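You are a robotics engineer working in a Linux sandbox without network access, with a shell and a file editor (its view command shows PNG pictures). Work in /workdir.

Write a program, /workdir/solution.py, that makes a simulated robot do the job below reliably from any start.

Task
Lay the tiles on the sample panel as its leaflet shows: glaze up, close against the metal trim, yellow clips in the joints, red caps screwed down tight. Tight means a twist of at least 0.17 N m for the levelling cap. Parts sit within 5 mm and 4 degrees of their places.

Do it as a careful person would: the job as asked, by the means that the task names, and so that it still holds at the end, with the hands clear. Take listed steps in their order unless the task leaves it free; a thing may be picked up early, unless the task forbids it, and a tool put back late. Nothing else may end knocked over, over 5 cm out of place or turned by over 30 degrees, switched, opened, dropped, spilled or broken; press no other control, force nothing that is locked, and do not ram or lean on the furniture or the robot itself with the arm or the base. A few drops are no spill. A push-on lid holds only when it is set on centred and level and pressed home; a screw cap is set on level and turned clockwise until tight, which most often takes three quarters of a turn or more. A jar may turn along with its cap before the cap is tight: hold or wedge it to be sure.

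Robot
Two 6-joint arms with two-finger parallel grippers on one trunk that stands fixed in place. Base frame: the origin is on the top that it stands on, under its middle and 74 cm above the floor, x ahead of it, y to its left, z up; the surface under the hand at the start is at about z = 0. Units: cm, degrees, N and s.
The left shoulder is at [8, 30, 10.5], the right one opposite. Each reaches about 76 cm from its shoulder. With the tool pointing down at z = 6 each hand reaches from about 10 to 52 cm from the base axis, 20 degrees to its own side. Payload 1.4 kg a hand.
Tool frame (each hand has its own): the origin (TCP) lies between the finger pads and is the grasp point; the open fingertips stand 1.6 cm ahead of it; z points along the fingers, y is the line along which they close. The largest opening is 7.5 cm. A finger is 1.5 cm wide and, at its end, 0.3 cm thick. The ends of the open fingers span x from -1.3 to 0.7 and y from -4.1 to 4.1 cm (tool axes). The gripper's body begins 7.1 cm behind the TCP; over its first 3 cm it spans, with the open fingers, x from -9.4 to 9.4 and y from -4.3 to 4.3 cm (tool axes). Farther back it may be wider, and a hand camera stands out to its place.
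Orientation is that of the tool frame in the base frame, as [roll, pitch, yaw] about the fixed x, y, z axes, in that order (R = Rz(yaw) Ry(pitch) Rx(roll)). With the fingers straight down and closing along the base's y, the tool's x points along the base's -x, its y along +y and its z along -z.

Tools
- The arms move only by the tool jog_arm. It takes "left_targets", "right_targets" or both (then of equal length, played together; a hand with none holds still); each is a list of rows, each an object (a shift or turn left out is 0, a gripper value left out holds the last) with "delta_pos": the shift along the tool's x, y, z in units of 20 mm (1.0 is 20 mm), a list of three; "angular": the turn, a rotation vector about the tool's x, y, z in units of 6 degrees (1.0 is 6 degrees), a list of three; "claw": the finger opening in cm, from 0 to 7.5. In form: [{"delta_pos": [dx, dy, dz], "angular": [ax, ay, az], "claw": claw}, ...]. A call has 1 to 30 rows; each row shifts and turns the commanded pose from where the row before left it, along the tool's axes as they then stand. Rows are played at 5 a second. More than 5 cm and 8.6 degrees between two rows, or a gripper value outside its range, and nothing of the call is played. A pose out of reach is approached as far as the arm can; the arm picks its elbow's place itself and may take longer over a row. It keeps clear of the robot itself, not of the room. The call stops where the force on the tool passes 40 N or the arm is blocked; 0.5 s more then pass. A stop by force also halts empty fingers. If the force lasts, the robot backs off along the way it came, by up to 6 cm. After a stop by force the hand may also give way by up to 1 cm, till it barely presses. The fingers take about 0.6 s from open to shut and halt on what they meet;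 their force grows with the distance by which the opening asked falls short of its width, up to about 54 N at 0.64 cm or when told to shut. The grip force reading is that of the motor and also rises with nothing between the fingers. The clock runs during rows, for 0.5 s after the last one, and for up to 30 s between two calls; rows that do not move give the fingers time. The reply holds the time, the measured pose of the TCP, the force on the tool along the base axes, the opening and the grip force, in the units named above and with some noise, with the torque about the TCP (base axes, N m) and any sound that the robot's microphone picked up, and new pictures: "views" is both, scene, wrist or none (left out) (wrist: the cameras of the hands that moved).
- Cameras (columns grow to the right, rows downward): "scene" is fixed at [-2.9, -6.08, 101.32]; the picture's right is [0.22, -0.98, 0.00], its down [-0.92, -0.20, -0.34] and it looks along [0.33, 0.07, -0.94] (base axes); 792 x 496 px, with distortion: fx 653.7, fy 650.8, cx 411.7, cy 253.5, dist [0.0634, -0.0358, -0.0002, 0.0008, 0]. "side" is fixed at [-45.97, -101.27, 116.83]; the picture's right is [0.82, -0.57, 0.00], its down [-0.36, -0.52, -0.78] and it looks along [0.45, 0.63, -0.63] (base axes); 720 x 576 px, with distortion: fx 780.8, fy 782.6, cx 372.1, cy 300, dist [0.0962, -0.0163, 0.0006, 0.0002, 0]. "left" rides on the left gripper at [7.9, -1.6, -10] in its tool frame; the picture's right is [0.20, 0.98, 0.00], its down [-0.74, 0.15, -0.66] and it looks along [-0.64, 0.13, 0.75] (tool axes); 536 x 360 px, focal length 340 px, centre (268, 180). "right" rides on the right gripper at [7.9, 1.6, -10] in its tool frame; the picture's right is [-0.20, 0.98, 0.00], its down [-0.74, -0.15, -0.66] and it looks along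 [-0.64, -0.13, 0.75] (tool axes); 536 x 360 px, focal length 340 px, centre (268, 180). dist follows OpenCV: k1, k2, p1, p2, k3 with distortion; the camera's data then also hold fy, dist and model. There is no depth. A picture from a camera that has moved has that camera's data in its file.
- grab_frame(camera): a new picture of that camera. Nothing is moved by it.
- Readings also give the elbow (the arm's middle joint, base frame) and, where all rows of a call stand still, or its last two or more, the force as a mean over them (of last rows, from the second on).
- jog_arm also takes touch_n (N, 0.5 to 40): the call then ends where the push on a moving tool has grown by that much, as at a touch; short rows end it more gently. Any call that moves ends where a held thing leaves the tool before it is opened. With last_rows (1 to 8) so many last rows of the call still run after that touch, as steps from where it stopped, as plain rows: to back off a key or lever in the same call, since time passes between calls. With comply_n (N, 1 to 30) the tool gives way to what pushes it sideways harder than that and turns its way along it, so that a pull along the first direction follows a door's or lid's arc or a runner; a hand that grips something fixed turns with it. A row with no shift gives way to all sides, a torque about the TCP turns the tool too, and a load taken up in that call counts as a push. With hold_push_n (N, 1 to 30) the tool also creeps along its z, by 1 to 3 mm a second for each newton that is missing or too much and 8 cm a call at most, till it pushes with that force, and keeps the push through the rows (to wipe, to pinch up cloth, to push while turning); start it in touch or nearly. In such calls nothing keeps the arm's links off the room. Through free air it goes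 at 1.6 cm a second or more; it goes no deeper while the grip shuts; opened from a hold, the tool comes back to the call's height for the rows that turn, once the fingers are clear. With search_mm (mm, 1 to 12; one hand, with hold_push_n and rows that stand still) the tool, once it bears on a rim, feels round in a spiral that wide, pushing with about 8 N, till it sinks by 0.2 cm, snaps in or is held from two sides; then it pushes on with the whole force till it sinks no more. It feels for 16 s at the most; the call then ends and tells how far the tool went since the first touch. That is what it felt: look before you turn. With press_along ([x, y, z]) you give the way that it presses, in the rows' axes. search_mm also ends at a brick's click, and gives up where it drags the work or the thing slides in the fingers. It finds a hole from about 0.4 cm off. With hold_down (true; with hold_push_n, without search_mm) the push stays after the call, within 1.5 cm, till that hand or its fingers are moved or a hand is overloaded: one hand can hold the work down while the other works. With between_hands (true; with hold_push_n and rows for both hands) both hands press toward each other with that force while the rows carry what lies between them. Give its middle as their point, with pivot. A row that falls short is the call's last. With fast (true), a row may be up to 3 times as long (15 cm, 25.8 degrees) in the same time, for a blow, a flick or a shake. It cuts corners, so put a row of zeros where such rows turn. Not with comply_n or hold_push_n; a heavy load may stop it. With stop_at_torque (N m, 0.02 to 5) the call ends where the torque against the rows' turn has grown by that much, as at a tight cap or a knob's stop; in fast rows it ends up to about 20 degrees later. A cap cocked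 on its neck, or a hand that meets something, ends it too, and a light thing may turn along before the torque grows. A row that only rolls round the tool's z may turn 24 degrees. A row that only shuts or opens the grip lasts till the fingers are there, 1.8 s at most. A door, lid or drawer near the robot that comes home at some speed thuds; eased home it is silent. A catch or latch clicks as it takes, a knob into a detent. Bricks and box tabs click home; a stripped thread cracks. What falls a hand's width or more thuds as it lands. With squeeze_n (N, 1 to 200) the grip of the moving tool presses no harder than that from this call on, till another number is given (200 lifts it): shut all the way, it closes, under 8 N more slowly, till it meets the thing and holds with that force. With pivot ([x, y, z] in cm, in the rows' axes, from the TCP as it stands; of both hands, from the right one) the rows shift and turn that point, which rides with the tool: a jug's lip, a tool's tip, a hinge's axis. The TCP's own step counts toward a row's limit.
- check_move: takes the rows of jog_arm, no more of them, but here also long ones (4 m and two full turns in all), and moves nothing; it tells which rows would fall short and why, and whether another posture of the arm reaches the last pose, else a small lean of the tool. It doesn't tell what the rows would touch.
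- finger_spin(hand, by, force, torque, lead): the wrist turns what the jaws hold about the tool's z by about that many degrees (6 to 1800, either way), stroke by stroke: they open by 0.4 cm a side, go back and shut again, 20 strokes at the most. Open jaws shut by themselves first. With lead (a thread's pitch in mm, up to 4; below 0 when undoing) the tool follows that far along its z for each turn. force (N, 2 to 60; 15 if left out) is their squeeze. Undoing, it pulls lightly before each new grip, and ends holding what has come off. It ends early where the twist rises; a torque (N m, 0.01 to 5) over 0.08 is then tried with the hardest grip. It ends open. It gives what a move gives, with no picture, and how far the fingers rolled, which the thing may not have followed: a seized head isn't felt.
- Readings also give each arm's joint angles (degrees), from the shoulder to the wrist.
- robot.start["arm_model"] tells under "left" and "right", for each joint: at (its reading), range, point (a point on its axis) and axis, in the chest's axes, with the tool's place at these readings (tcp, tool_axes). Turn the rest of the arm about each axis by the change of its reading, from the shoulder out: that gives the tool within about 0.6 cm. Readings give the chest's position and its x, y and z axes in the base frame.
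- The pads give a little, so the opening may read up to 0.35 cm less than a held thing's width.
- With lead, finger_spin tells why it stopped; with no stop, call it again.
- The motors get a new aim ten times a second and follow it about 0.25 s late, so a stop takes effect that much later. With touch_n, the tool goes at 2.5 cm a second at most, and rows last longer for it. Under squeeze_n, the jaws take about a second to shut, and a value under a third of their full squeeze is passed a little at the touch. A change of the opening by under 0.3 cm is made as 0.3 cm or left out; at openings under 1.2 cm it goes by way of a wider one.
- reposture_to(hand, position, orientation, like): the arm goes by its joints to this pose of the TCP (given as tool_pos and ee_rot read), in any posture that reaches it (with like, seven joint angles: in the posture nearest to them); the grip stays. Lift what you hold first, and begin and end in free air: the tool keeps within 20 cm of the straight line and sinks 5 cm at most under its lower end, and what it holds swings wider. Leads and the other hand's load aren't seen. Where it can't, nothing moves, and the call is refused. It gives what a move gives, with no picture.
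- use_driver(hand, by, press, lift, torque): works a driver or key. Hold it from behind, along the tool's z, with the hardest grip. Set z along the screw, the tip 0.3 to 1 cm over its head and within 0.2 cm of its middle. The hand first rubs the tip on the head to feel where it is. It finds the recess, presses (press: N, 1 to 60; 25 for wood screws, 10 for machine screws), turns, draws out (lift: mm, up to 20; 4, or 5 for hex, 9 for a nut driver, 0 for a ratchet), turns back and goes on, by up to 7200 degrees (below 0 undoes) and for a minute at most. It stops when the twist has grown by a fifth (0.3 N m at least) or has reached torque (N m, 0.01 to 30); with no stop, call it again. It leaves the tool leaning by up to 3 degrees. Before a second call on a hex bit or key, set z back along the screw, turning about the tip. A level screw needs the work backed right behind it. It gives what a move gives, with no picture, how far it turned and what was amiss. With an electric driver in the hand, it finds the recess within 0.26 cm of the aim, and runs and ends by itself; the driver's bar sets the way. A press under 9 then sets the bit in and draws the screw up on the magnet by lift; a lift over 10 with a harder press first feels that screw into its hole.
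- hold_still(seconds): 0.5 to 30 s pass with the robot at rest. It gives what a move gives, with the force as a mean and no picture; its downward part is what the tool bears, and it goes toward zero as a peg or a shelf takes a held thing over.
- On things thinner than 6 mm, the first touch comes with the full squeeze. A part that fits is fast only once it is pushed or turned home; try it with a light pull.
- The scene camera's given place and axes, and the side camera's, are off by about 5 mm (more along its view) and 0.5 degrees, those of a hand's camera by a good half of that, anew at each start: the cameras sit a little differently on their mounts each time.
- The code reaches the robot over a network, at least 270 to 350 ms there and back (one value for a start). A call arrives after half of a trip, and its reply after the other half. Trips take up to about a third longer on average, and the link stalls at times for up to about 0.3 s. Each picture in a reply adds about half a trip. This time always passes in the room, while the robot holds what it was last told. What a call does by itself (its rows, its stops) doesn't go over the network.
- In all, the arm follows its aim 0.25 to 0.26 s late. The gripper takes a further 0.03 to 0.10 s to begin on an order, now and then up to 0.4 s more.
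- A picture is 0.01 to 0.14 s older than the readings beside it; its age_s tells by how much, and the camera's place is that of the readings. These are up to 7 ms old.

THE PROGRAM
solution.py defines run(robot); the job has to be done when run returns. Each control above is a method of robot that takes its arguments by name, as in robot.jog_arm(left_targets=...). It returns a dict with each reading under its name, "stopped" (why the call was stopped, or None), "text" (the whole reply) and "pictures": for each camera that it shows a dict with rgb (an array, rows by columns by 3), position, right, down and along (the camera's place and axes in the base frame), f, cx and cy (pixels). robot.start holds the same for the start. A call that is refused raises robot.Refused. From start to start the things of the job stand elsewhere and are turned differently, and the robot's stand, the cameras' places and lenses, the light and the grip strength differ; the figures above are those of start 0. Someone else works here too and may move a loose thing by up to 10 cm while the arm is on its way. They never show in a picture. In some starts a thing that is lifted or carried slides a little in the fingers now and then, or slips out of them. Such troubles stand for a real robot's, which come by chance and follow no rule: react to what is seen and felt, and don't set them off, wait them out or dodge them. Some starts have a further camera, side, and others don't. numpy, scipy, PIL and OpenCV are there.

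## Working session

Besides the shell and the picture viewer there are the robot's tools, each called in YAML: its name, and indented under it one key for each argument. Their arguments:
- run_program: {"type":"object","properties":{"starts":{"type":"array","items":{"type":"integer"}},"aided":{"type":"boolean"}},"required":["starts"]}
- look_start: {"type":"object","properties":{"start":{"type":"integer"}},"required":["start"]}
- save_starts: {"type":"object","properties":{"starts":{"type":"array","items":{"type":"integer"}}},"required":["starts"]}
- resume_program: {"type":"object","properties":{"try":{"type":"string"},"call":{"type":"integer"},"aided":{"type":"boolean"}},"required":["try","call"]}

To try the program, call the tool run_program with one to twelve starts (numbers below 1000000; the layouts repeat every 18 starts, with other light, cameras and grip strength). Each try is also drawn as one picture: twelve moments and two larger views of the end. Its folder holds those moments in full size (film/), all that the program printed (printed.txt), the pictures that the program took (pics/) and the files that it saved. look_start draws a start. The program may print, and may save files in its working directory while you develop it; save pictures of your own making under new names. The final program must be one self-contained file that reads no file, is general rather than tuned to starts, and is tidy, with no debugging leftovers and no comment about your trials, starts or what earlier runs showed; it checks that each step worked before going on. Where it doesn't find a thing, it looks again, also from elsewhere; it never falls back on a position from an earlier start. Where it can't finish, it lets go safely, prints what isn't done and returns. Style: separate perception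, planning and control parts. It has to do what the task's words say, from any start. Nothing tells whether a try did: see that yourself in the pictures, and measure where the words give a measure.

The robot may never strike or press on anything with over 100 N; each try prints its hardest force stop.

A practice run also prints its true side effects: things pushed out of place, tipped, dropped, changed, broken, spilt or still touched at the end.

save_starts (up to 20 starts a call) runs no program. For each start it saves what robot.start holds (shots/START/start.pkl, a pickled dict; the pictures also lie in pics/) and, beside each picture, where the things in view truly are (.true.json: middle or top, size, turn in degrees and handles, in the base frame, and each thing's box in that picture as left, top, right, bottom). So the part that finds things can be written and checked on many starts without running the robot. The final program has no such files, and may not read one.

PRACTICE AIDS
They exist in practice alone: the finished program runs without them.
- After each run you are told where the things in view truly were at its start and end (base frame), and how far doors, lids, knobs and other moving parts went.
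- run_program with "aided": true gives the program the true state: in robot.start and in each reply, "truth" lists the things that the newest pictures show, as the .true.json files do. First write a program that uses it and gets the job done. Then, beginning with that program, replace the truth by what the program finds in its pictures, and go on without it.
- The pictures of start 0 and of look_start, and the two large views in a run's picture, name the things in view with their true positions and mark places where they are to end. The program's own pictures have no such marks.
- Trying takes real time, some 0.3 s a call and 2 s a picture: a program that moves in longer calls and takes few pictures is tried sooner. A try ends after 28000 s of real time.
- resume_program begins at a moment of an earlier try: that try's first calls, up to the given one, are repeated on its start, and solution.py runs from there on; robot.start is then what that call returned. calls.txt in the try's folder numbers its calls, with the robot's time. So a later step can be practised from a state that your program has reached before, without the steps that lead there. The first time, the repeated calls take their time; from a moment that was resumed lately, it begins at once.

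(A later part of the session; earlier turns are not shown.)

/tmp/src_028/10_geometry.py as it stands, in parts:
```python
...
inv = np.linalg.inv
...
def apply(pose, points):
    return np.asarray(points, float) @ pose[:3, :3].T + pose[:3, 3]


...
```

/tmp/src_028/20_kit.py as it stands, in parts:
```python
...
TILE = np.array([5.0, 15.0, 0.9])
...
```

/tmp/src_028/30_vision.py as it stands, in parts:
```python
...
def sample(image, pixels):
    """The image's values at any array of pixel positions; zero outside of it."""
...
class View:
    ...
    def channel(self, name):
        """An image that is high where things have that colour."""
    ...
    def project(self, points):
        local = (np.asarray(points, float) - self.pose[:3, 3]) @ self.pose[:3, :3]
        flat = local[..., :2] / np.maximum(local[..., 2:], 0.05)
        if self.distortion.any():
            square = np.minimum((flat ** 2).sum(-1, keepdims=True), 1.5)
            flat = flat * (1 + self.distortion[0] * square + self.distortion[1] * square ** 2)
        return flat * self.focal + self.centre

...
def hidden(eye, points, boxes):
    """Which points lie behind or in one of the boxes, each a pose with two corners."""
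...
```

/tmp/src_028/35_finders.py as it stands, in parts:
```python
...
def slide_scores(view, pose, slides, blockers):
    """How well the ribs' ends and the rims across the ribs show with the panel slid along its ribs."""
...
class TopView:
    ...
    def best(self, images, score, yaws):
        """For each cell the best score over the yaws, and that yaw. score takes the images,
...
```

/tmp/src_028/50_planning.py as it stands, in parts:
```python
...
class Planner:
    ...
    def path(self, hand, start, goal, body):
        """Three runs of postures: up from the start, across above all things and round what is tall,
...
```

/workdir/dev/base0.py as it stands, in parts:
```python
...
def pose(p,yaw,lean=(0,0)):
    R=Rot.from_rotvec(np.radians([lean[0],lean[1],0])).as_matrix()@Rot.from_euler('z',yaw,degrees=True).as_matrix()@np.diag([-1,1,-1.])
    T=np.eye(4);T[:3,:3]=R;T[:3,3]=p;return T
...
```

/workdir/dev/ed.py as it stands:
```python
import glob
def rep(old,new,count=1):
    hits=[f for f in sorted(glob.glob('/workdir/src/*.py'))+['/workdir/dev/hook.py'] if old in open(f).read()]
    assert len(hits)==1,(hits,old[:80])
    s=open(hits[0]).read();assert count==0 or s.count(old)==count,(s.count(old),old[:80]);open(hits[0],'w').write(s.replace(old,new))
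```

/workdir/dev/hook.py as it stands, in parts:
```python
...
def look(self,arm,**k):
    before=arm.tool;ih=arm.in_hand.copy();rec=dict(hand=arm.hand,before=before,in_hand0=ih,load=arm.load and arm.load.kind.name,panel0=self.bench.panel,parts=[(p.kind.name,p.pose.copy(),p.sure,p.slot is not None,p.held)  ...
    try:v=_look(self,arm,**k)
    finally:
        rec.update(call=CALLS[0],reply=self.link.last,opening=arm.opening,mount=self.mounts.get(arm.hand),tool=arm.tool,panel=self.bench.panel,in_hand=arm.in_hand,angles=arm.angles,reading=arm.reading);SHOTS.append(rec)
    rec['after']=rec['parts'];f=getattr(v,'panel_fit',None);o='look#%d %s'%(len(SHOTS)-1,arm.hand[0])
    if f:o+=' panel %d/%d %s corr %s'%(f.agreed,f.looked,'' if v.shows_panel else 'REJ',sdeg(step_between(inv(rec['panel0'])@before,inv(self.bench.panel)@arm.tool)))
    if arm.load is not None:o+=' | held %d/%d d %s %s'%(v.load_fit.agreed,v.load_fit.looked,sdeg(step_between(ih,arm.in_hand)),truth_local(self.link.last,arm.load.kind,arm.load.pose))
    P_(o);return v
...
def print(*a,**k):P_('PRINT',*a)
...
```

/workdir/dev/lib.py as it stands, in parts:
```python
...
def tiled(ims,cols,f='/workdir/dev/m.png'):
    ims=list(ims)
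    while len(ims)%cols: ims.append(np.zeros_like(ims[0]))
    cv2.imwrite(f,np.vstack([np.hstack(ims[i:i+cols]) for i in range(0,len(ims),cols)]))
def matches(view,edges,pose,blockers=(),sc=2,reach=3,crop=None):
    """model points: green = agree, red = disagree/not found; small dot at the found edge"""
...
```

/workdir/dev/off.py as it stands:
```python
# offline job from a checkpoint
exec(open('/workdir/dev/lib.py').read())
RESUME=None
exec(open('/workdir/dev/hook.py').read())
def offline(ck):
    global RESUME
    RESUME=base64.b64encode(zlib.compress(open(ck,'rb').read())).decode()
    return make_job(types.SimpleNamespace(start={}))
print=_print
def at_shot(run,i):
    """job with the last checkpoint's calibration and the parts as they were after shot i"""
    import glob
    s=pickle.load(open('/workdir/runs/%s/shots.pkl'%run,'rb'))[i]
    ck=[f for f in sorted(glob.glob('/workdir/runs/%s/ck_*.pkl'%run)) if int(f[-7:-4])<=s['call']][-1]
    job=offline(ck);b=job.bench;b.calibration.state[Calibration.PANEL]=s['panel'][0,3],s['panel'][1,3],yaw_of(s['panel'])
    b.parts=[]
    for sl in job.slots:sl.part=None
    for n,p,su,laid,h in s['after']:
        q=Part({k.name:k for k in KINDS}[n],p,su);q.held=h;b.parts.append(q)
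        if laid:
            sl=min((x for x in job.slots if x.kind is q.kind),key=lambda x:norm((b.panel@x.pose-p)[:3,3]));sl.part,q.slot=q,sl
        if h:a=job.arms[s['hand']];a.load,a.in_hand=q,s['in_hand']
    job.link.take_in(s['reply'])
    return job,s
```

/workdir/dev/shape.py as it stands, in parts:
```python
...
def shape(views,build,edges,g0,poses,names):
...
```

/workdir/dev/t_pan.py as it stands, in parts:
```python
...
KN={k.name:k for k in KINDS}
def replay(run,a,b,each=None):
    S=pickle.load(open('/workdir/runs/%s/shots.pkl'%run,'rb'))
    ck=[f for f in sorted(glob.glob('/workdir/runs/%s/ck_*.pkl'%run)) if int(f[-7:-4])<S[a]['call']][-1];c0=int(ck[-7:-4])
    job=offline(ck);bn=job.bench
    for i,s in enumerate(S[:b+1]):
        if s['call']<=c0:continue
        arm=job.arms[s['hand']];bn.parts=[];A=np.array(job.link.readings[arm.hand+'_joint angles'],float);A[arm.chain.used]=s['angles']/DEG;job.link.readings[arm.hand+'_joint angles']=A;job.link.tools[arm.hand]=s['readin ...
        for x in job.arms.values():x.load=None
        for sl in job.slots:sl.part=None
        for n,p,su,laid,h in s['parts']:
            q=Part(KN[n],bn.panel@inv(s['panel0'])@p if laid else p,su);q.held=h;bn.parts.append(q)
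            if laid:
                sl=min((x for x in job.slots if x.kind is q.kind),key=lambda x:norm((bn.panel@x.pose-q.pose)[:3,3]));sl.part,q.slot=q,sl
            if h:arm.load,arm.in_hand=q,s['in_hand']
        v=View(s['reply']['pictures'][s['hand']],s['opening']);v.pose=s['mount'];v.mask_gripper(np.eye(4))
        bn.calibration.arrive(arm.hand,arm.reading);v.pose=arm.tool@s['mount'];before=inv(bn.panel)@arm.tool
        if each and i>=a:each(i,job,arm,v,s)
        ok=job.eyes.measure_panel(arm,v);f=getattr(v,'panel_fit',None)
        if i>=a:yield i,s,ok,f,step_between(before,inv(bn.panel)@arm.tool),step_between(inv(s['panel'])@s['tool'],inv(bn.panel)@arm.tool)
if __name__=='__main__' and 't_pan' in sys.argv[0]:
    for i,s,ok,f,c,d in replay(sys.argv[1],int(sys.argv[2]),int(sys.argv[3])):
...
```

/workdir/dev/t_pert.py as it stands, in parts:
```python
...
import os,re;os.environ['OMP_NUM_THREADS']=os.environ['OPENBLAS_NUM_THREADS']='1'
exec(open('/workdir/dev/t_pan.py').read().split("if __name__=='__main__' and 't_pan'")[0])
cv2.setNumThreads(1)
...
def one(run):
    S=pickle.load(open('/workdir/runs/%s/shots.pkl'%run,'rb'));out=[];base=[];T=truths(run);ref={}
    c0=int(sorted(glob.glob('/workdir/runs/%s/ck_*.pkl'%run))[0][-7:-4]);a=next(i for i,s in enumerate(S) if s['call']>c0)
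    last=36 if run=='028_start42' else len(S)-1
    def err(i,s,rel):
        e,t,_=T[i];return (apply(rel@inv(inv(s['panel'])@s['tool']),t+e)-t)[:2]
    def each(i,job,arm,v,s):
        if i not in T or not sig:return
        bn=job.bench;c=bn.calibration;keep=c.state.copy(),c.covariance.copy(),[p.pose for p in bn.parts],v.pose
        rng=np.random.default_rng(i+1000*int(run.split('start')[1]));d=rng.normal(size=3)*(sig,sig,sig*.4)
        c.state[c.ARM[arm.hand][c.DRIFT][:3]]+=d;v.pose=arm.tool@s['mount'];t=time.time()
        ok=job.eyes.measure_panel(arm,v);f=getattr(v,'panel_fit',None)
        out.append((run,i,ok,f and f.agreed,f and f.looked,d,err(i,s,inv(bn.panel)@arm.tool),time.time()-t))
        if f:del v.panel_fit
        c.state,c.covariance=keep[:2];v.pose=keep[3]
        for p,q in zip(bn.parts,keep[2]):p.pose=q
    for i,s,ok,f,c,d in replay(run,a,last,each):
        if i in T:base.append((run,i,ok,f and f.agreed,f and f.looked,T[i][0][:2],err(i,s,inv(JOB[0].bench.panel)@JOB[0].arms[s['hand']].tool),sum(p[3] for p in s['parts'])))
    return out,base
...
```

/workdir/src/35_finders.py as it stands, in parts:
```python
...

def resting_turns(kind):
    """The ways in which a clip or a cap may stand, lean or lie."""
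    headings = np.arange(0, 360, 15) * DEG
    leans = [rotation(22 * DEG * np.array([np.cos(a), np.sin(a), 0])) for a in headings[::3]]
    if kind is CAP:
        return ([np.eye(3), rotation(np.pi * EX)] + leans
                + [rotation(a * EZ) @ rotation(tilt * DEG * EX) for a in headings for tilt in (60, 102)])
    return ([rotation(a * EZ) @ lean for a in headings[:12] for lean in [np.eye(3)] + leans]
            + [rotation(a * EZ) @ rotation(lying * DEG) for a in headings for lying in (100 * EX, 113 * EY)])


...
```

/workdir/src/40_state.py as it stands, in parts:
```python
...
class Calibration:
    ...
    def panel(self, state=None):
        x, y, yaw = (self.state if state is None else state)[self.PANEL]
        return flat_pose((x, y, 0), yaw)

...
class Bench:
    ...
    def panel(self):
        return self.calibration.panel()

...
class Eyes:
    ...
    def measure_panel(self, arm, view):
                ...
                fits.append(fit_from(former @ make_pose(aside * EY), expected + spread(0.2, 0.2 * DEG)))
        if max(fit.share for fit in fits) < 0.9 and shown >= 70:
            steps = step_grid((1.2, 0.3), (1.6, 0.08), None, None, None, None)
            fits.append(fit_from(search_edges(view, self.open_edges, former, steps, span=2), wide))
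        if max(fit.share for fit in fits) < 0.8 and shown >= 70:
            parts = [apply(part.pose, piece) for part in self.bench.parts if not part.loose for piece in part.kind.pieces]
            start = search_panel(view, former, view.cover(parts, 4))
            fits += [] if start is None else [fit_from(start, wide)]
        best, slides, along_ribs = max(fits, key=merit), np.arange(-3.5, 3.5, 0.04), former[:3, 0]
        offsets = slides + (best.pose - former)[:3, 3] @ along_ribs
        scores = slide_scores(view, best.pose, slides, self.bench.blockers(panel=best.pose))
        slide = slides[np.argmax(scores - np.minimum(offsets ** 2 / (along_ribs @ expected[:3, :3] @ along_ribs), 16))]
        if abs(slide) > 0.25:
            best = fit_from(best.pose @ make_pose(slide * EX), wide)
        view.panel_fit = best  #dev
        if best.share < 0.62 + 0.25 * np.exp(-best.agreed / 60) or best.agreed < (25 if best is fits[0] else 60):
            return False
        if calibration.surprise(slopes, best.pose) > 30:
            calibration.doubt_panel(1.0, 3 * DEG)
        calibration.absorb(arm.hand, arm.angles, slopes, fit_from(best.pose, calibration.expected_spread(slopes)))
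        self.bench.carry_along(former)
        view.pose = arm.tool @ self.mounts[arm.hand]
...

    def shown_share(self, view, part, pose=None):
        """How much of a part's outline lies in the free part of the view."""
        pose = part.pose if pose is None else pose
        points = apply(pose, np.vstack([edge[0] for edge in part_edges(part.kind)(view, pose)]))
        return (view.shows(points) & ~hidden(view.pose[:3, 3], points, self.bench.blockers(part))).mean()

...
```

```bash
cd /workdir; python - <<'E'
s=open('dev/t_pert.py').read()
s=s.replace("d=rng.normal(size=3)*(sig,sig,sig*.4)","d=rng.normal(size=3)*(sig,sig,sig*.4) if sig>0 else bn.panel[:3,0]*sig*rng.choice((-1,1))")
open('dev/t_pert.py','w').write(s)
E
cd dev; python t_pert.py ax -0.9 '028_*' | head -8
cd /workdir; python - <<'E'
import sys;sys.path.insert(0,'/workdir/dev')
from ed import rep
rep('''def resting_turns(kind):''','''def glaze_scores(view, kind, pose, shifts, blockers):
    """How well a tile's colour shows within its long sides and not beyond them, with the tile shifted so."""
    across = np.multiply.outer((1, -1), TILE[0] / 2 + np.array([-0.4, 0.4]))[..., None]
    points = apply(pose, np.stack(np.broadcast_arrays(across, np.linspace(-7, 7, 20), TILE[2] + 0.1), -1))
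    pixels = view.project(points + shifts[:, None, None, None])
    covered = hidden(view.pose[:3, 3], points.reshape(-1, 3), blockers).reshape(points.shape[:-1])
    shown = ((sample(view.free, pixels) > 0.99) & ~covered).all(2)
    colour = sample(view.channel(kind.colour), pixels)
    return 6 * (np.clip(colour[:, :, 0] - colour[:, :, 1], -0.15, 0.15) * shown).sum((1, 2))


def resting_turns(kind):''')
rep('''        best, slides, along_ribs = max(fits, key=merit), np.arange(-3.5, 3.5, 0.04), former[:3, 0]
        offsets = slides + (best.pose - former)[:3, 3] @ along_ribs
        scores = slide_scores(view, best.pose, slides, self.bench.blockers(panel=best.pose))
        slide = slides[np.argmax(scores - np.minimum(offsets ** 2 / (along_ribs @ expected[:3, :3] @ along_ribs), 16))]
        if abs(slide) > 0.25:
''','''        best = max(fits, key=merit)
        slide = self.slide(view, best.pose, expected)
        if abs(slide) > 0.25:
''')
rep('''    def shown_share(self, view, part, pose=None):''','''    def slide(self, view, pose, expected):
        """How far along its ribs the panel lies from a fitted pose. The ribs themselves do not tell,
        and the trim's two rims look alike."""
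        slides, way, former = np.arange(-3.5, 3.5, 0.04), pose[:3, 0], self.bench.panel
        blockers = self.bench.blockers(panel=pose)
        scores = slide_scores(view, pose, slides, blockers)
        for part in self.bench.parts:
            if part.kind.shape == "tile" and part.slot is not None and part.slot.done:
                scores += glaze_scores(view, part.kind, pose @ inv(former) @ part.pose, np.outer(slides, way), blockers)
        offsets = slides + (pose - former)[:3, 3] @ way
        return slides[np.argmax(scores - np.minimum(offsets ** 2 / (way @ expected[:3, :3] @ way), 16))]

    def shown_share(self, view, part, pose=None):''')
s=open('dev/t_pan.py').read()
s=s.replace("sl.part,q.slot=q,sl\n","sl.part,q.slot=q,sl;sl.done=str(sl) in DONE(run,s['call'])\n")
s=s.replace("def replay(","@functools.lru_cache(None)\ndef CK(run):return [(int(l[1:].split()[0]),l.split('checkpoint ')[1].strip()) for l in open('/workdir/runs/%s/log.txt'%run) if '== checkpoint' in l]\ndef DONE(run,c):return [n for k,n in CK(run) if k<c]\ndef replay(")
open('dev/t_pan.py','w').write(s)
E
cd dev; python t_pert.py bx -0.9 '028_*'
```

```text
tiles+clips 
  run       n 446 rms 0.186 >.25: 45 >.4: 24 >.6: 11 
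  replay    n 446 rms 0.159 >.25: 36 >.4: 17 >.6: 4 rejected 10
  perturbed n 446 rms 0.630 >.25: 216 >.4: 200 >.6: 187 rejected 64 time 0.25
caps 
  run       n 182 rms 0.166 >.25: 15 >.4: 7 >.6: 1 
  replay    n 182 rms 0.135 >.25: 9 >.4: 4 >.6: 0 rejected 15
  perturbed n 182 rms 0.789 >.25: 129 >.4: 127 >.6: 125 rejected 102 time 0.21
tiles+clips 
  run       n 446 rms 0.186 >.25: 45 >.4: 24 >.6: 11 
  replay    n 446 rms 0.169 >.25: 41 >.4: 21 >.6: 5 rejected 10
  perturbed n 446 rms 0.469 >.25: 143 >.4: 118 >.6: 101 rejected 42 time 0.25
caps 
  run       n 182 rms 0.166 >.25: 15 >.4: 7 >.6: 1 
  replay    n 182 rms 0.136 >.25: 9 >.4: 4 >.6: 0 rejected 18
  perturbed n 182 rms 0.549 >.25: 68 >.4: 64 >.6: 60 rejected 60 time 0.23
   start52 37 True 215 277 [0.08 0.02] [-0.87  0.01] 4
   start50 23 True 160 205 [-0.06 -0.71] [-0.06 -0.71] 1
   start48 78 True 47 60 [-0.09 -0.69] [-0.09 -0.68] 9
   start50 50 True 132 149 [-0.06 -0.68] [-0.06 -0.68] 4
   start38 25 True 244 250 [-0.05  0.66] [-0.05  0.66] 2
   start40 46 True 127 148 [-0.13  0.57] [-0.13  0.57] 5
   start40 45 True 126 140 [-0.16  0.55] [-0.16  0.55] 5
   start43 54 True 106 131 [-0.08  0.5 ] [-0.01  0.57] 5
   start43 84 False 29 62 [-0.18 -0.12] [-0.28 -0.45] 10
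   start41 74 False 55 67 [ 0.14 -0.47] [ 0.05 -0.52] 10
   start52 51 True 105 120 [ 0.05 -0.21] [ 0.44 -0.29] 6
   start41 75 True 50 50 [ 0.17 -0.47] [ 0.17 -0.47] 10
```

```bash
cd /workdir/dev; cat > t_pan4.py <<'E'
# score curves: t_pan4.py run:shot ...
exec(open('/workdir/dev/t_pan.py').read().split("if __name__=='__main__' and 't_pan'")[0])
_ss=slide_scores;_gs=glaze_scores;C=[];ims=[]
def slide_scores(v,p,sl,b):r=_ss(v,p,sl,b);C[:]=[r.copy()];C.append((v,p,b));return r
def glaze_scores(*a):r=_gs(*a);C.append(r);return r
for a in sys.argv[1:]:
    run,i=a.split(':');i=int(i)
    for r in replay('028_start'+run,i,i):
        v,p,b=C[1];pic=matches(v,panel_edges,p,b,sc=1)
        im=np.full((360,420,3),255,np.uint8);sl=np.arange(-3.5,3.5,.04);cv2.line(im,(210,0),(210,360),(180,180,180));g=sum(C[2:])+0*sl
        for y,c in((C[0],(255,0,0)),(g,(0,160,0)),(C[0]+g,(0,0,0))):cv2.polylines(im,[np.c_[210+sl*60,280-y*3].astype(np.int32)],0,c,1,cv2.LINE_AA)
        cv2.putText(im,'%s corr %s'%(a,r[4][:3]),(3,14),0,.5,(0,0,0));ims.append(np.hstack([pic,im]))
tiled(ims,2)
E
python - <<'E'
import pickle,numpy as np
np.set_printoptions(precision=2,suppress=True)
A=pickle.load(open('pert_ax.pkl','rb'));B=pickle.load(open('pert_bx.pkl','rb'))
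for a,b in zip(A[1],B[1]):
    if abs(abs(a[6][0])-abs(b[6][0]))>.12:print(a[0][-2:],a[1],a[2:5],a[6],'->',b[2:5],b[6])
print([ (o[0][-2:],o[1],o[2],o[3],o[4],round(o[6][0],2)) for o in B[0] if abs(o[6][0])>.6 and o[2]][:60])
E
```

```text
35 95 (True, 94, 135) [0.29 0.02] -> (True, 117, 147) [0.1  0.07]
35 100 (True, 38, 48) [0.02 0.07] -> (True, 45, 53) [-0.16 -0.22]
36 105 (True, 88, 97) [0.07 0.05] -> (True, 83, 95) [0.22 0.06]
52 37 (True, 220, 265) [0.09 0.02] -> (True, 215, 277) [-0.87  0.01]
52 48 (True, 118, 131) [ 0.01 -0.14] -> (True, 93, 135) [ 0.3  -0.19]
52 49 (True, 127, 148) [ 0.01 -0.14] -> (True, 102, 151) [ 0.4  -0.21]
52 50 (True, 146, 174) [ 0.02 -0.12] -> (True, 119, 175) [ 0.4  -0.19]
52 51 (True, 119, 123) [ 0.05 -0.21] -> (True, 105, 120) [ 0.44 -0.29]
52 52 (True, 91, 102) [0.17 0.03] -> (True, 90, 98) [0.3  0.04]
[('35', 9, True, 192, 227, np.float64(-0.91)), ('35', 18, True, 150, 165, np.float64(-0.68)), ('35', 26, True, 67, 78, np.float64(-1.13)), ('35', 37, True, 207, 290, np.float64(-0.92)), ('35', 44, True, 153, 231, np.float64(-0.82)), ('35', 45, True, 196, 275, np.float64(-1.0)), ('35', 47, True, 209, 269, np.float64(-0.95)), ('35', 62, True, 101, 133, np.float64(0.76)), ('36', 9, True, 181, 221, np.float64(-0.99)), ('36', 11, True, 239, 302, np.float64(-0.88)), ('36', 31, True, 200, 277, np.float64(-0.92)), ('36', 32, True, 212, 274, np.float64(-0.93)), ('38', 9, True, 179, 183, np.float64(0.93)), ('38', 32, True, 203, 248, np.float64(-0.88)), ('38', 78, True, 37, 44, np.float64(0.74)), ('40', 9, True, 183, 197, np.float64(0.94)), ('40', 19, True, 63, 80, np.float64(-0.96)), ('40', 33, True, 225, 283, np.float64(-0.9)), ('41', 9, True, 184, 220, np.float64(-0.98)), ('41', 11, True, 248, 302, np.float64(-0.95)), ('41', 19, True, 59, 76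, np.float64(-1.06)), ('41', 30, True, 211, 276, np.float64(-0.91)), ('41', 32, True, 221, 266, np.float64(-0.9)), ('42', 9, True, 154, 176, np.float64(-0.91)), ('42', 11, True, 239, 288, np.float64(-0.92)), ('42', 12, True, 173, 209, np.float64(-1.01)), ('42', 19, True, 72, 83, np.float64(-0.97)), ('42', 32, True, 183, 226, np.float64(-0.92)), ('42', 33, True, 184, 237, np.float64(-0.87)), ('42', 34, True, 175, 219, np.float64(-0.87)), ('42', 35, True, 177, 230, np.float64(-0.93)), ('42', 36, True, 181, 232, np.float64(-0.87)), ('43', 9, True, 183, 193, np.float64(0.99)), ('43', 24, True, 185, 267, np.float64(0.9)), ('43', 26, True, 98, 104, np.float64(-1.1)), ('43', 38, True, 207, 285, np.float64(-0.82)), ('43', 40, True, 209, 271, np.float64(-0.91)), ('47', 9, True, 139, 176, np.float64(0.94)), ('47', 11, True, 200, 248, np.float64(-0.92)), ('47', 20, True, 67, 83, np.float64(-0.99)), ('47', 33, True, 187, 234, np.float64(-0.91)), ('48', 9, True, 164, 196, np.float64(-0.89)), ('48', 19, True, 73, 85, np.float64(-0.95)), ('48', 33, True, 204, 259, np.float64(-0.84)), ('49', 9, True, 176, 210, np.float64(-0.94)), ('49', 16, True, 120, 180, np.float64(-0.97)), ('49', 19, True, 62, 82, np.float64(1.07)), ('49', 32, True, 208, 264, np.float64(-0.93)), ('49', 51, True, 153, 206, np.float64(0.63)), ('50', 9, True, 154, 165, np.float64(0.98)), ('50', 40, True, 187, 242, np.float64(-0.93)), ('50', 45, True, 186, 236, np.float64(-0.92)), ('52', 32, True, 246, 294, np.float64(-0.91)), ('52', 35, True, 206, 277, np.float64(-0.82)), ('52', 36, True, 214, 283, np.float64(-0.86)), ('52', 37, True, 215, 277, np.float64(-0.87)), ('52', 48, True, 86, 121, np.float64(-0.96))]
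```

```bash
cd /workdir/dev; python t_pan4.py 52:37 52:48 42:33 35:37 41:30 43:40
```

```text
(no output)
```

View /workdir/dev/m.png

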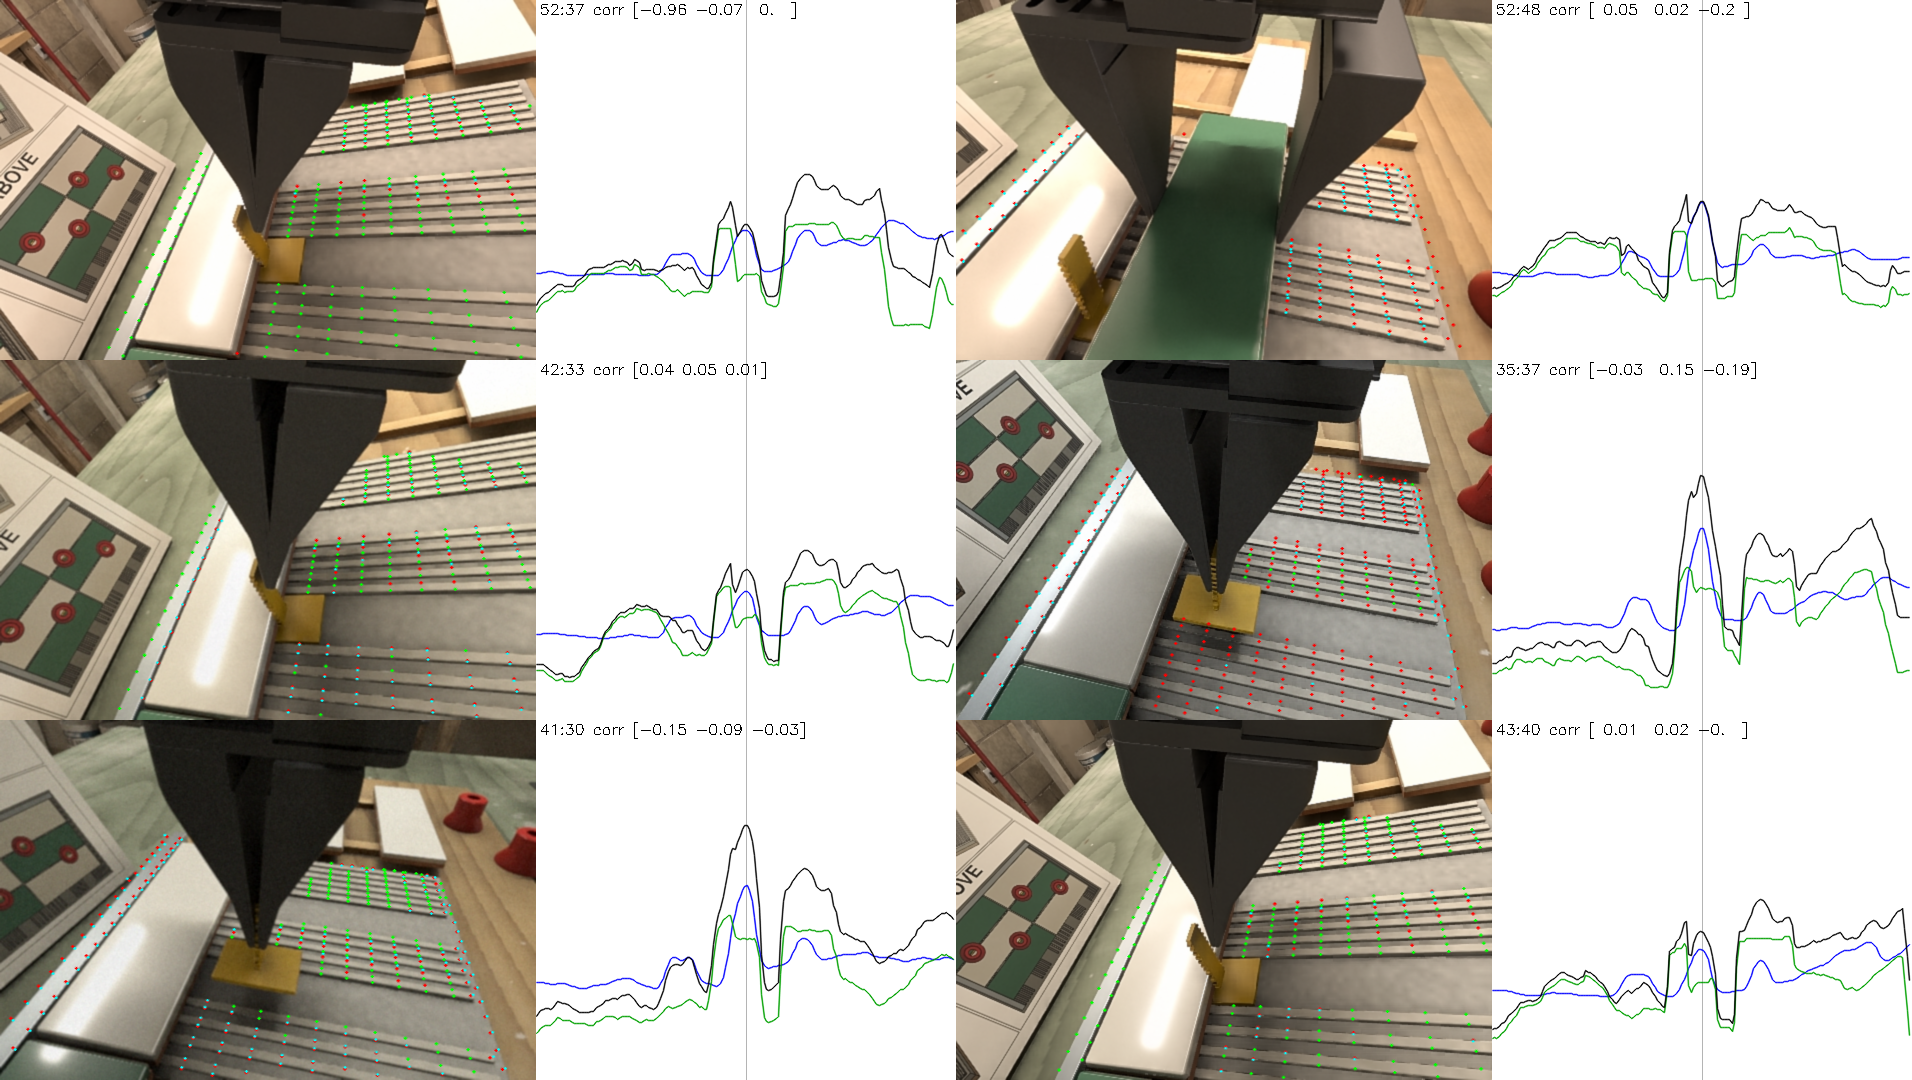

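```bash
cd /workdir; python - <<'E'
import sys;sys.path.insert(0,'/workdir/dev')
from ed import rep
rep('''def glaze_scores(view, kind, pose, shifts, blockers):
    """How well a tile's colour shows within its long sides and not beyond them, with the tile shifted so."""
    across = np.multiply.outer((1, -1), TILE[0] / 2 + np.array([-0.4, 0.4]))[..., None]
    points = apply(pose, np.stack(np.broadcast_arrays(across, np.linspace(-7, 7, 20), TILE[2] + 0.1), -1))
    pixels = view.project(points + shifts[:, None, None, None])
    covered = hidden(view.pose[:3, 3], points.reshape(-1, 3), blockers).reshape(points.shape[:-1])
    shown = ((sample(view.free, pixels) > 0.99) & ~covered).all(2)
    colour = sample(view.channel(kind.colour), pixels)
    return 6 * (np.clip(colour[:, :, 0] - colour[:, :, 1], -0.15, 0.15) * shown).sum((1, 2))
''','''def glaze_scores(view, kind, pose, way, slides, blockers):
    """How well a tile's colour ends at its hinder side, with the tile slid that way."""
    across = np.sign(way @ pose[:3, 0]) * (np.array([[0.4], [-0.4]]) - TILE[0] / 2)
    points = apply(pose, np.stack(np.broadcast_arrays(across, np.linspace(-7, 7, 30), TILE[2] + 0.1), -1))
    pixels = view.project(points + slides[:, None, None, None] * way)
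    covered = hidden(view.pose[:3, 3], points.reshape(-1, 3), blockers).reshape(2, -1)
    shown = ((sample(view.free, pixels) > 0.99) & ~covered).all(1)
    colour = sample(view.channel(kind.colour), pixels)
    return 10 * (np.clip(colour[:, 0] - colour[:, 1], 0, 0.15) * shown).sum(1)
''')
rep("np.outer(slides, way), blockers)","way, slides, blockers)")
E
cd dev; python t_pert.py cx -0.9 '028_*'; python t_pan4.py 52:37 52:48 42:33 35:9 41:19 35:62 49:51 38:78
```

```text
tiles+clips 
  run       n 446 rms 0.186 >.25: 45 >.4: 24 >.6: 11 
  replay    n 446 rms 0.158 >.25: 36 >.4: 16 >.6: 4 rejected 10
  perturbed n 446 rms 0.462 >.25: 121 >.4: 97 >.6: 85 rejected 36 time 0.26
caps 
  run       n 182 rms 0.166 >.25: 15 >.4: 7 >.6: 1 
  replay    n 182 rms 0.126 >.25: 7 >.4: 2 >.6: 0 rejected 15
  perturbed n 182 rms 0.541 >.25: 64 >.4: 61 >.6: 60 rejected 59 time 0.23
   start50 23 True 160 205 [-0.06 -0.71] [-0.06 -0.71] 1
   start48 78 True 47 60 [-0.09 -0.69] [-0.09 -0.68] 9
   start50 50 True 132 149 [-0.06 -0.68] [-0.06 -0.68] 4
   start38 25 True 244 250 [-0.05  0.66] [-0.05  0.66] 2
   start40 46 True 127 148 [-0.13  0.57] [-0.13  0.57] 5
   start43 54 True 106 131 [-0.08  0.5 ] [-0.01  0.57] 5
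   start40 45 True 126 140 [-0.16  0.55] [-0.16  0.55] 5
   start41 74 False 55 67 [ 0.14 -0.47] [ 0.05 -0.52] 10
   start41 75 True 49 49 [ 0.17 -0.47] [ 0.18 -0.47] 10
   start52 24 True 44 56 [-0.1  -0.22] [-0.01 -0.48] 2
   start43 55 True 106 139 [-0.16  0.43] [-0.13  0.45] 5
   start43 23 True 44 52 [-0.39 -0.18] [-0.18 -0.43] 2
```

View /workdir/dev/m.png

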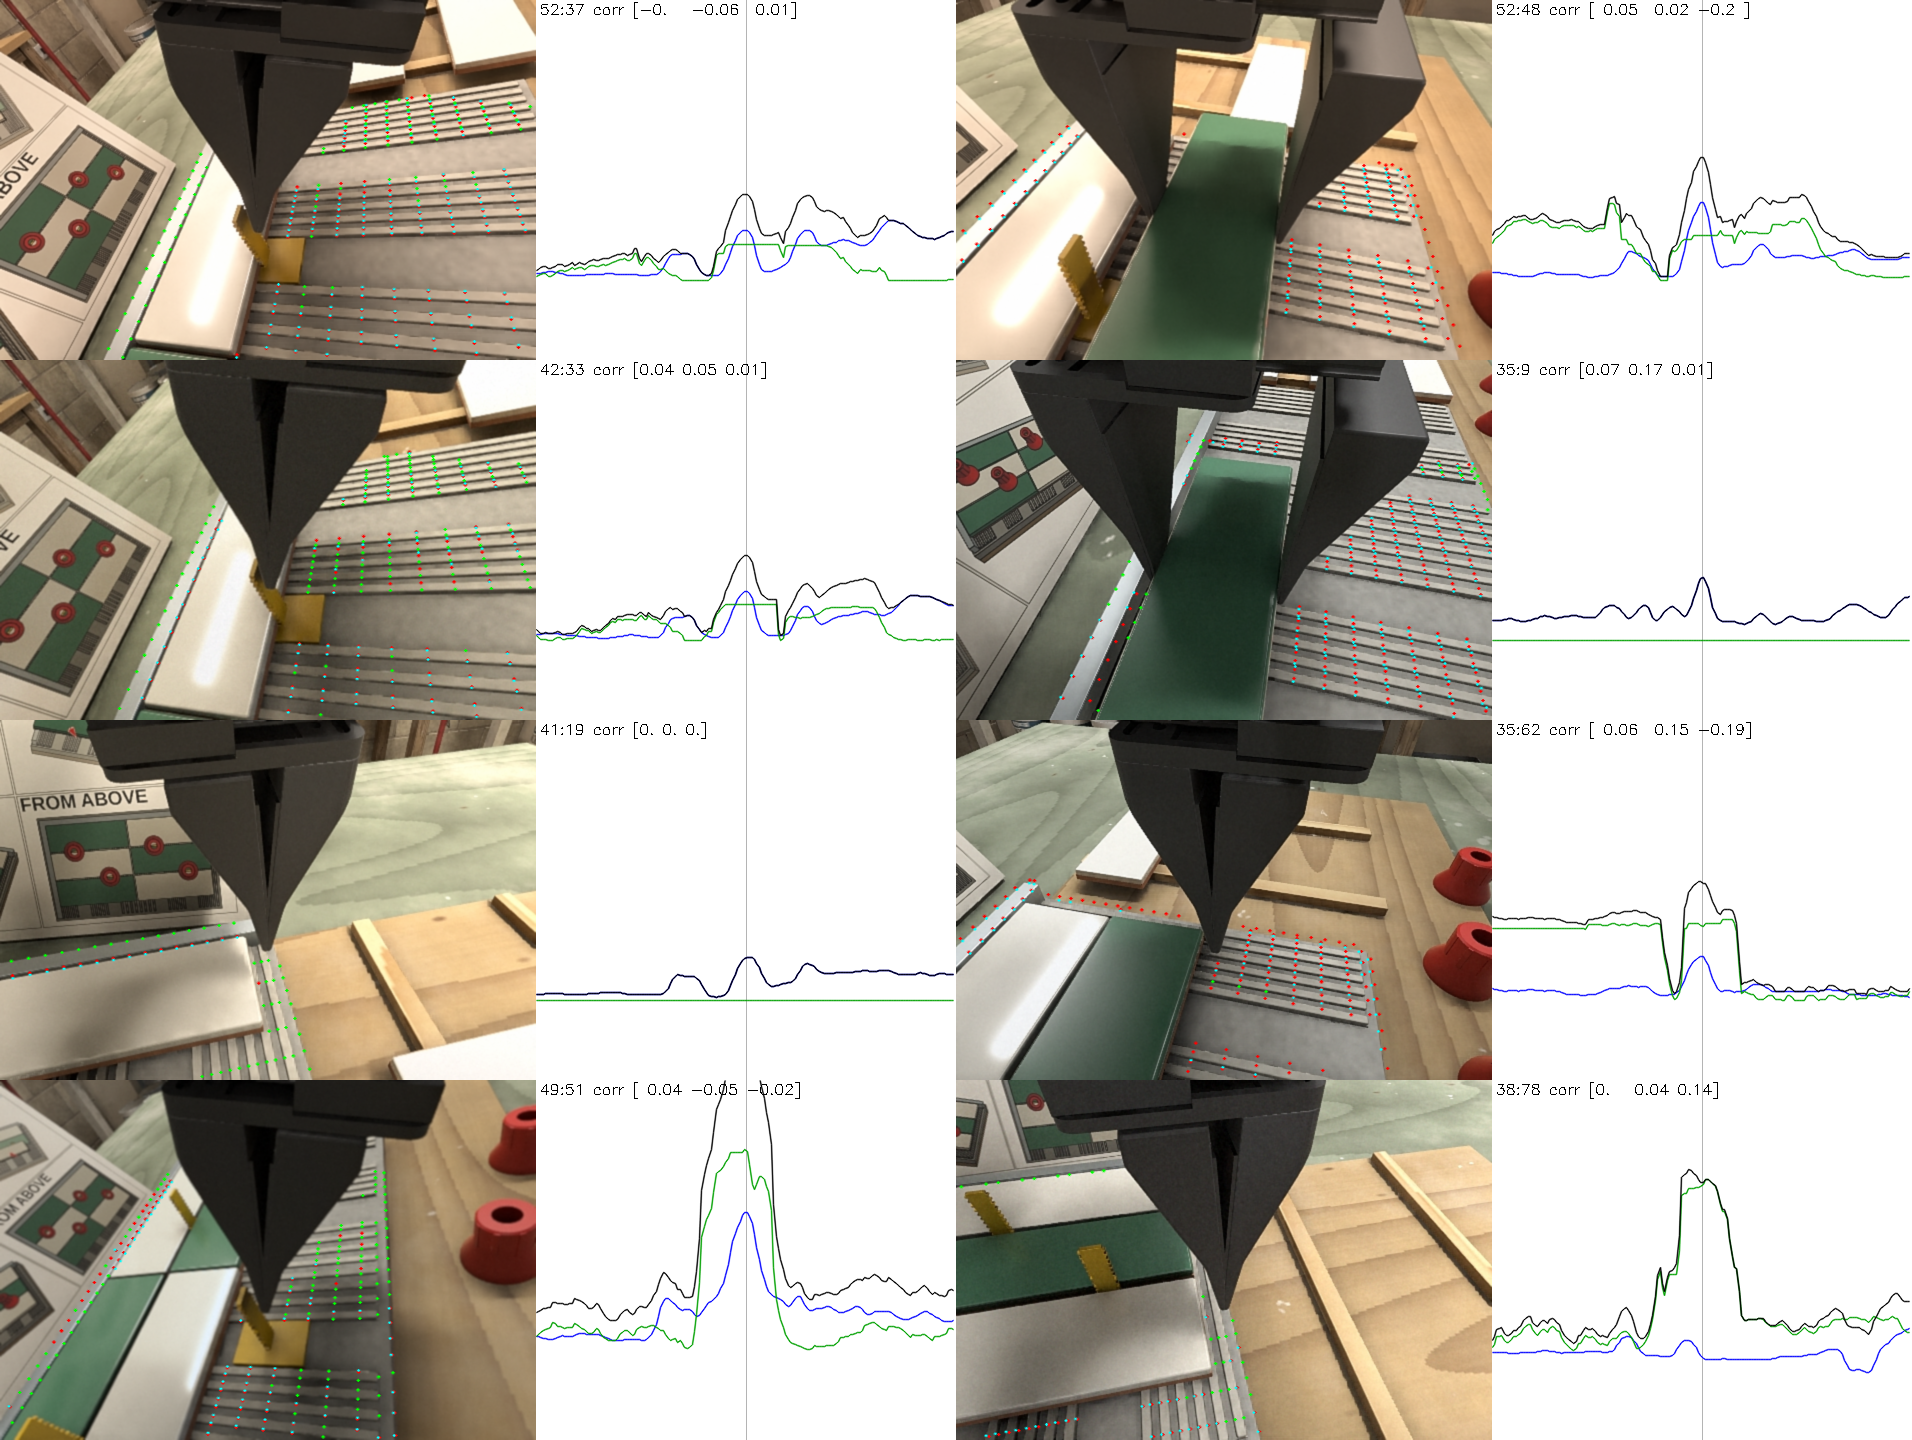

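```bash
cd /workdir; python - <<'E'
import sys;sys.path.insert(0,'/workdir/dev')
from ed import rep
rep("return 10 * (np.clip(colour[:, 0] - colour[:, 1], 0, 0.15) * shown).sum(1)","return 4 * (np.clip(colour[:, 0] - colour[:, 1], 0, 0.5) * shown).sum(1)")
rep("(way @ expected[:3, :3] @ way), 16))]","(way @ expected[:3, :3] @ way), 12))]")
E
cd dev; python t_pert.py dx -0.9 '028_*'; python - <<'E'
import pickle,numpy as np
np.set_printoptions(precision=2,suppress=True)
A=pickle.load(open('pert_cx.pkl','rb'));B=pickle.load(open('pert_dx.pkl','rb'))
for a,b in zip(A[1],B[1]):
    if abs(abs(a[6][0])-abs(b[6][0]))>.12:print(a[0][-2:],a[1],a[2:5],a[6],'->',b[2:5],b[6])
print([ (o[0][-2:],o[1],o[3],o[4],round(float(o[6][0]),2)) for o in B[0] if abs(o[6][0])>.6 and o[2]][:60])
print([ (o[0][-2:],o[1],o[3],o[4]) for o in B[0] if abs(o[6][0])>.6 and not o[2]][:60])
E
```

```text
tiles+clips 
  run       n 446 rms 0.186 >.25: 45 >.4: 24 >.6: 11 
  replay    n 446 rms 0.157 >.25: 36 >.4: 15 >.6: 4 rejected 10
  perturbed n 446 rms 0.356 >.25: 86 >.4: 66 >.6: 51 rejected 30 time 0.27
caps 
  run       n 182 rms 0.166 >.25: 15 >.4: 7 >.6: 1 
  replay    n 182 rms 0.126 >.25: 7 >.4: 2 >.6: 0 rejected 12
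  perturbed n 182 rms 0.540 >.25: 60 >.4: 60 >.6: 59 rejected 58 time 0.24
   start50 23 True 160 205 [-0.06 -0.71] [-0.06 -0.71] 1
   start48 78 True 47 61 [-0.09 -0.69] [-0.1  -0.68] 9
   start50 50 True 131 149 [-0.06 -0.68] [-0.05 -0.68] 4
   start38 25 True 244 250 [-0.05  0.66] [-0.05  0.66] 2
   start40 46 True 127 148 [-0.13  0.57] [-0.12  0.57] 5
   start43 54 True 106 131 [-0.08  0.5 ] [-0.01  0.57] 5
   start40 45 True 125 140 [-0.16  0.55] [-0.14  0.55] 5
   start41 74 False 55 67 [ 0.14 -0.47] [ 0.05 -0.52] 10
   start41 75 True 49 49 [ 0.17 -0.47] [ 0.18 -0.47] 10
   start52 24 True 44 56 [-0.1  -0.22] [-0.01 -0.48] 2
   start43 55 True 106 139 [-0.16  0.43] [-0.13  0.45] 5
   start43 23 True 44 52 [-0.39 -0.18] [-0.18 -0.43] 2
35 32 (True, 259, 334) [ 0.34 -0.  ] -> (True, 281, 333) [0.07 0.03]
35 43 (True, 155, 224) [ 0.18 -0.11] -> (True, 170, 230) [-0.01  0.02]
35 100 (True, 45, 53) [-0.16 -0.22] -> (True, 39, 50) [-0.01  0.08]
36 105 (True, 88, 97) [0.06 0.05] -> (True, 83, 95) [0.22 0.06]
[('35', 18, 150, 165, -0.68), ('35', 23, 148, 193, 0.92), ('35', 26, 67, 78, -1.13), ('38', 9, 179, 183, 0.93), ('38', 32, 203, 248, -0.88), ('40', 9, 183, 197, 0.94), ('40', 19, 63, 80, -0.96), ('41', 19, 59, 76, -1.06), ('42', 9, 154, 176, -0.91), ('42', 19, 72, 83, -0.97), ('43', 9, 183, 193, 0.99), ('43', 26, 98, 104, -1.1), ('47', 20, 67, 83, -0.99), ('48', 19, 73, 85, -0.95), ('49', 16, 120, 180, -0.97), ('49', 19, 62, 82, 1.07), ('50', 9, 154, 165, 0.98), ('50', 40, 186, 242, -0.94), ('50', 45, 186, 236, -0.92)]
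[('35', 85, 34, 44), ('35', 86, 57, 59), ('35', 87, 53, 57), ('35', 88, 53, 57), ('35', 89, 52, 56), ('35', 100, 45, 55), ('35', 102, 34, 53), ('35', 111, 49, 88), ('36', 19, 37, 53), ('36', 65, 57, 60), ('36', 73, 31, 44), ('36', 77, 49, 50), ('36', 93, 42, 54), ('36', 95, 28, 42), ('36', 103, 40, 51), ('38', 19, 33, 49), ('38', 66, 57, 60), ('38', 74, 34, 46), ('38', 76, 59, 64), ('38', 78, 33, 44), ('38', 89, 36, 38), ('38', 91, 34, 41), ('40', 64, 59, 59), ('40', 71, 28, 39), ('40', 72, 44, 61), ('40', 73, 46, 57), ('40', 74, 57, 65), ('40', 75, 30, 36), ('40', 85, 45, 58), ('40', 87, 40, 65), ('41', 63, 52, 53), ('41', 70, 35, 60), ('41', 72, 54, 65), ('41', 73, 53, 64), ('41', 74, 52, 56), ('41', 75, 45, 45), ('41', 76, 54, 54), ('41', 88, 47, 58), ('41', 90, 28, 44), ('41', 94, 71, 106), ('43', 21, 36, 72), ('43', 23, 38, 59), ('43', 55, 91, 161), ('43', 73, 49, 51), ('43', 81, 40, 57), ('43', 82, 48, 63), ('43', 84, 48, 57), ('43', 87, 38, 50), ('43', 98, 39, 42), ('43', 100, 27, 40), ('47', 19, 37, 55), ('47', 62, 55, 55), ('47', 63, 57, 61), ('47', 69, 44, 52), ('47', 71, 56, 63), ('47', 72, 58, 63), ('47', 73, 58, 58), ('47', 82, 57, 60), ('47', 85, 39, 50), ('47', 86, 51, 59)]
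```

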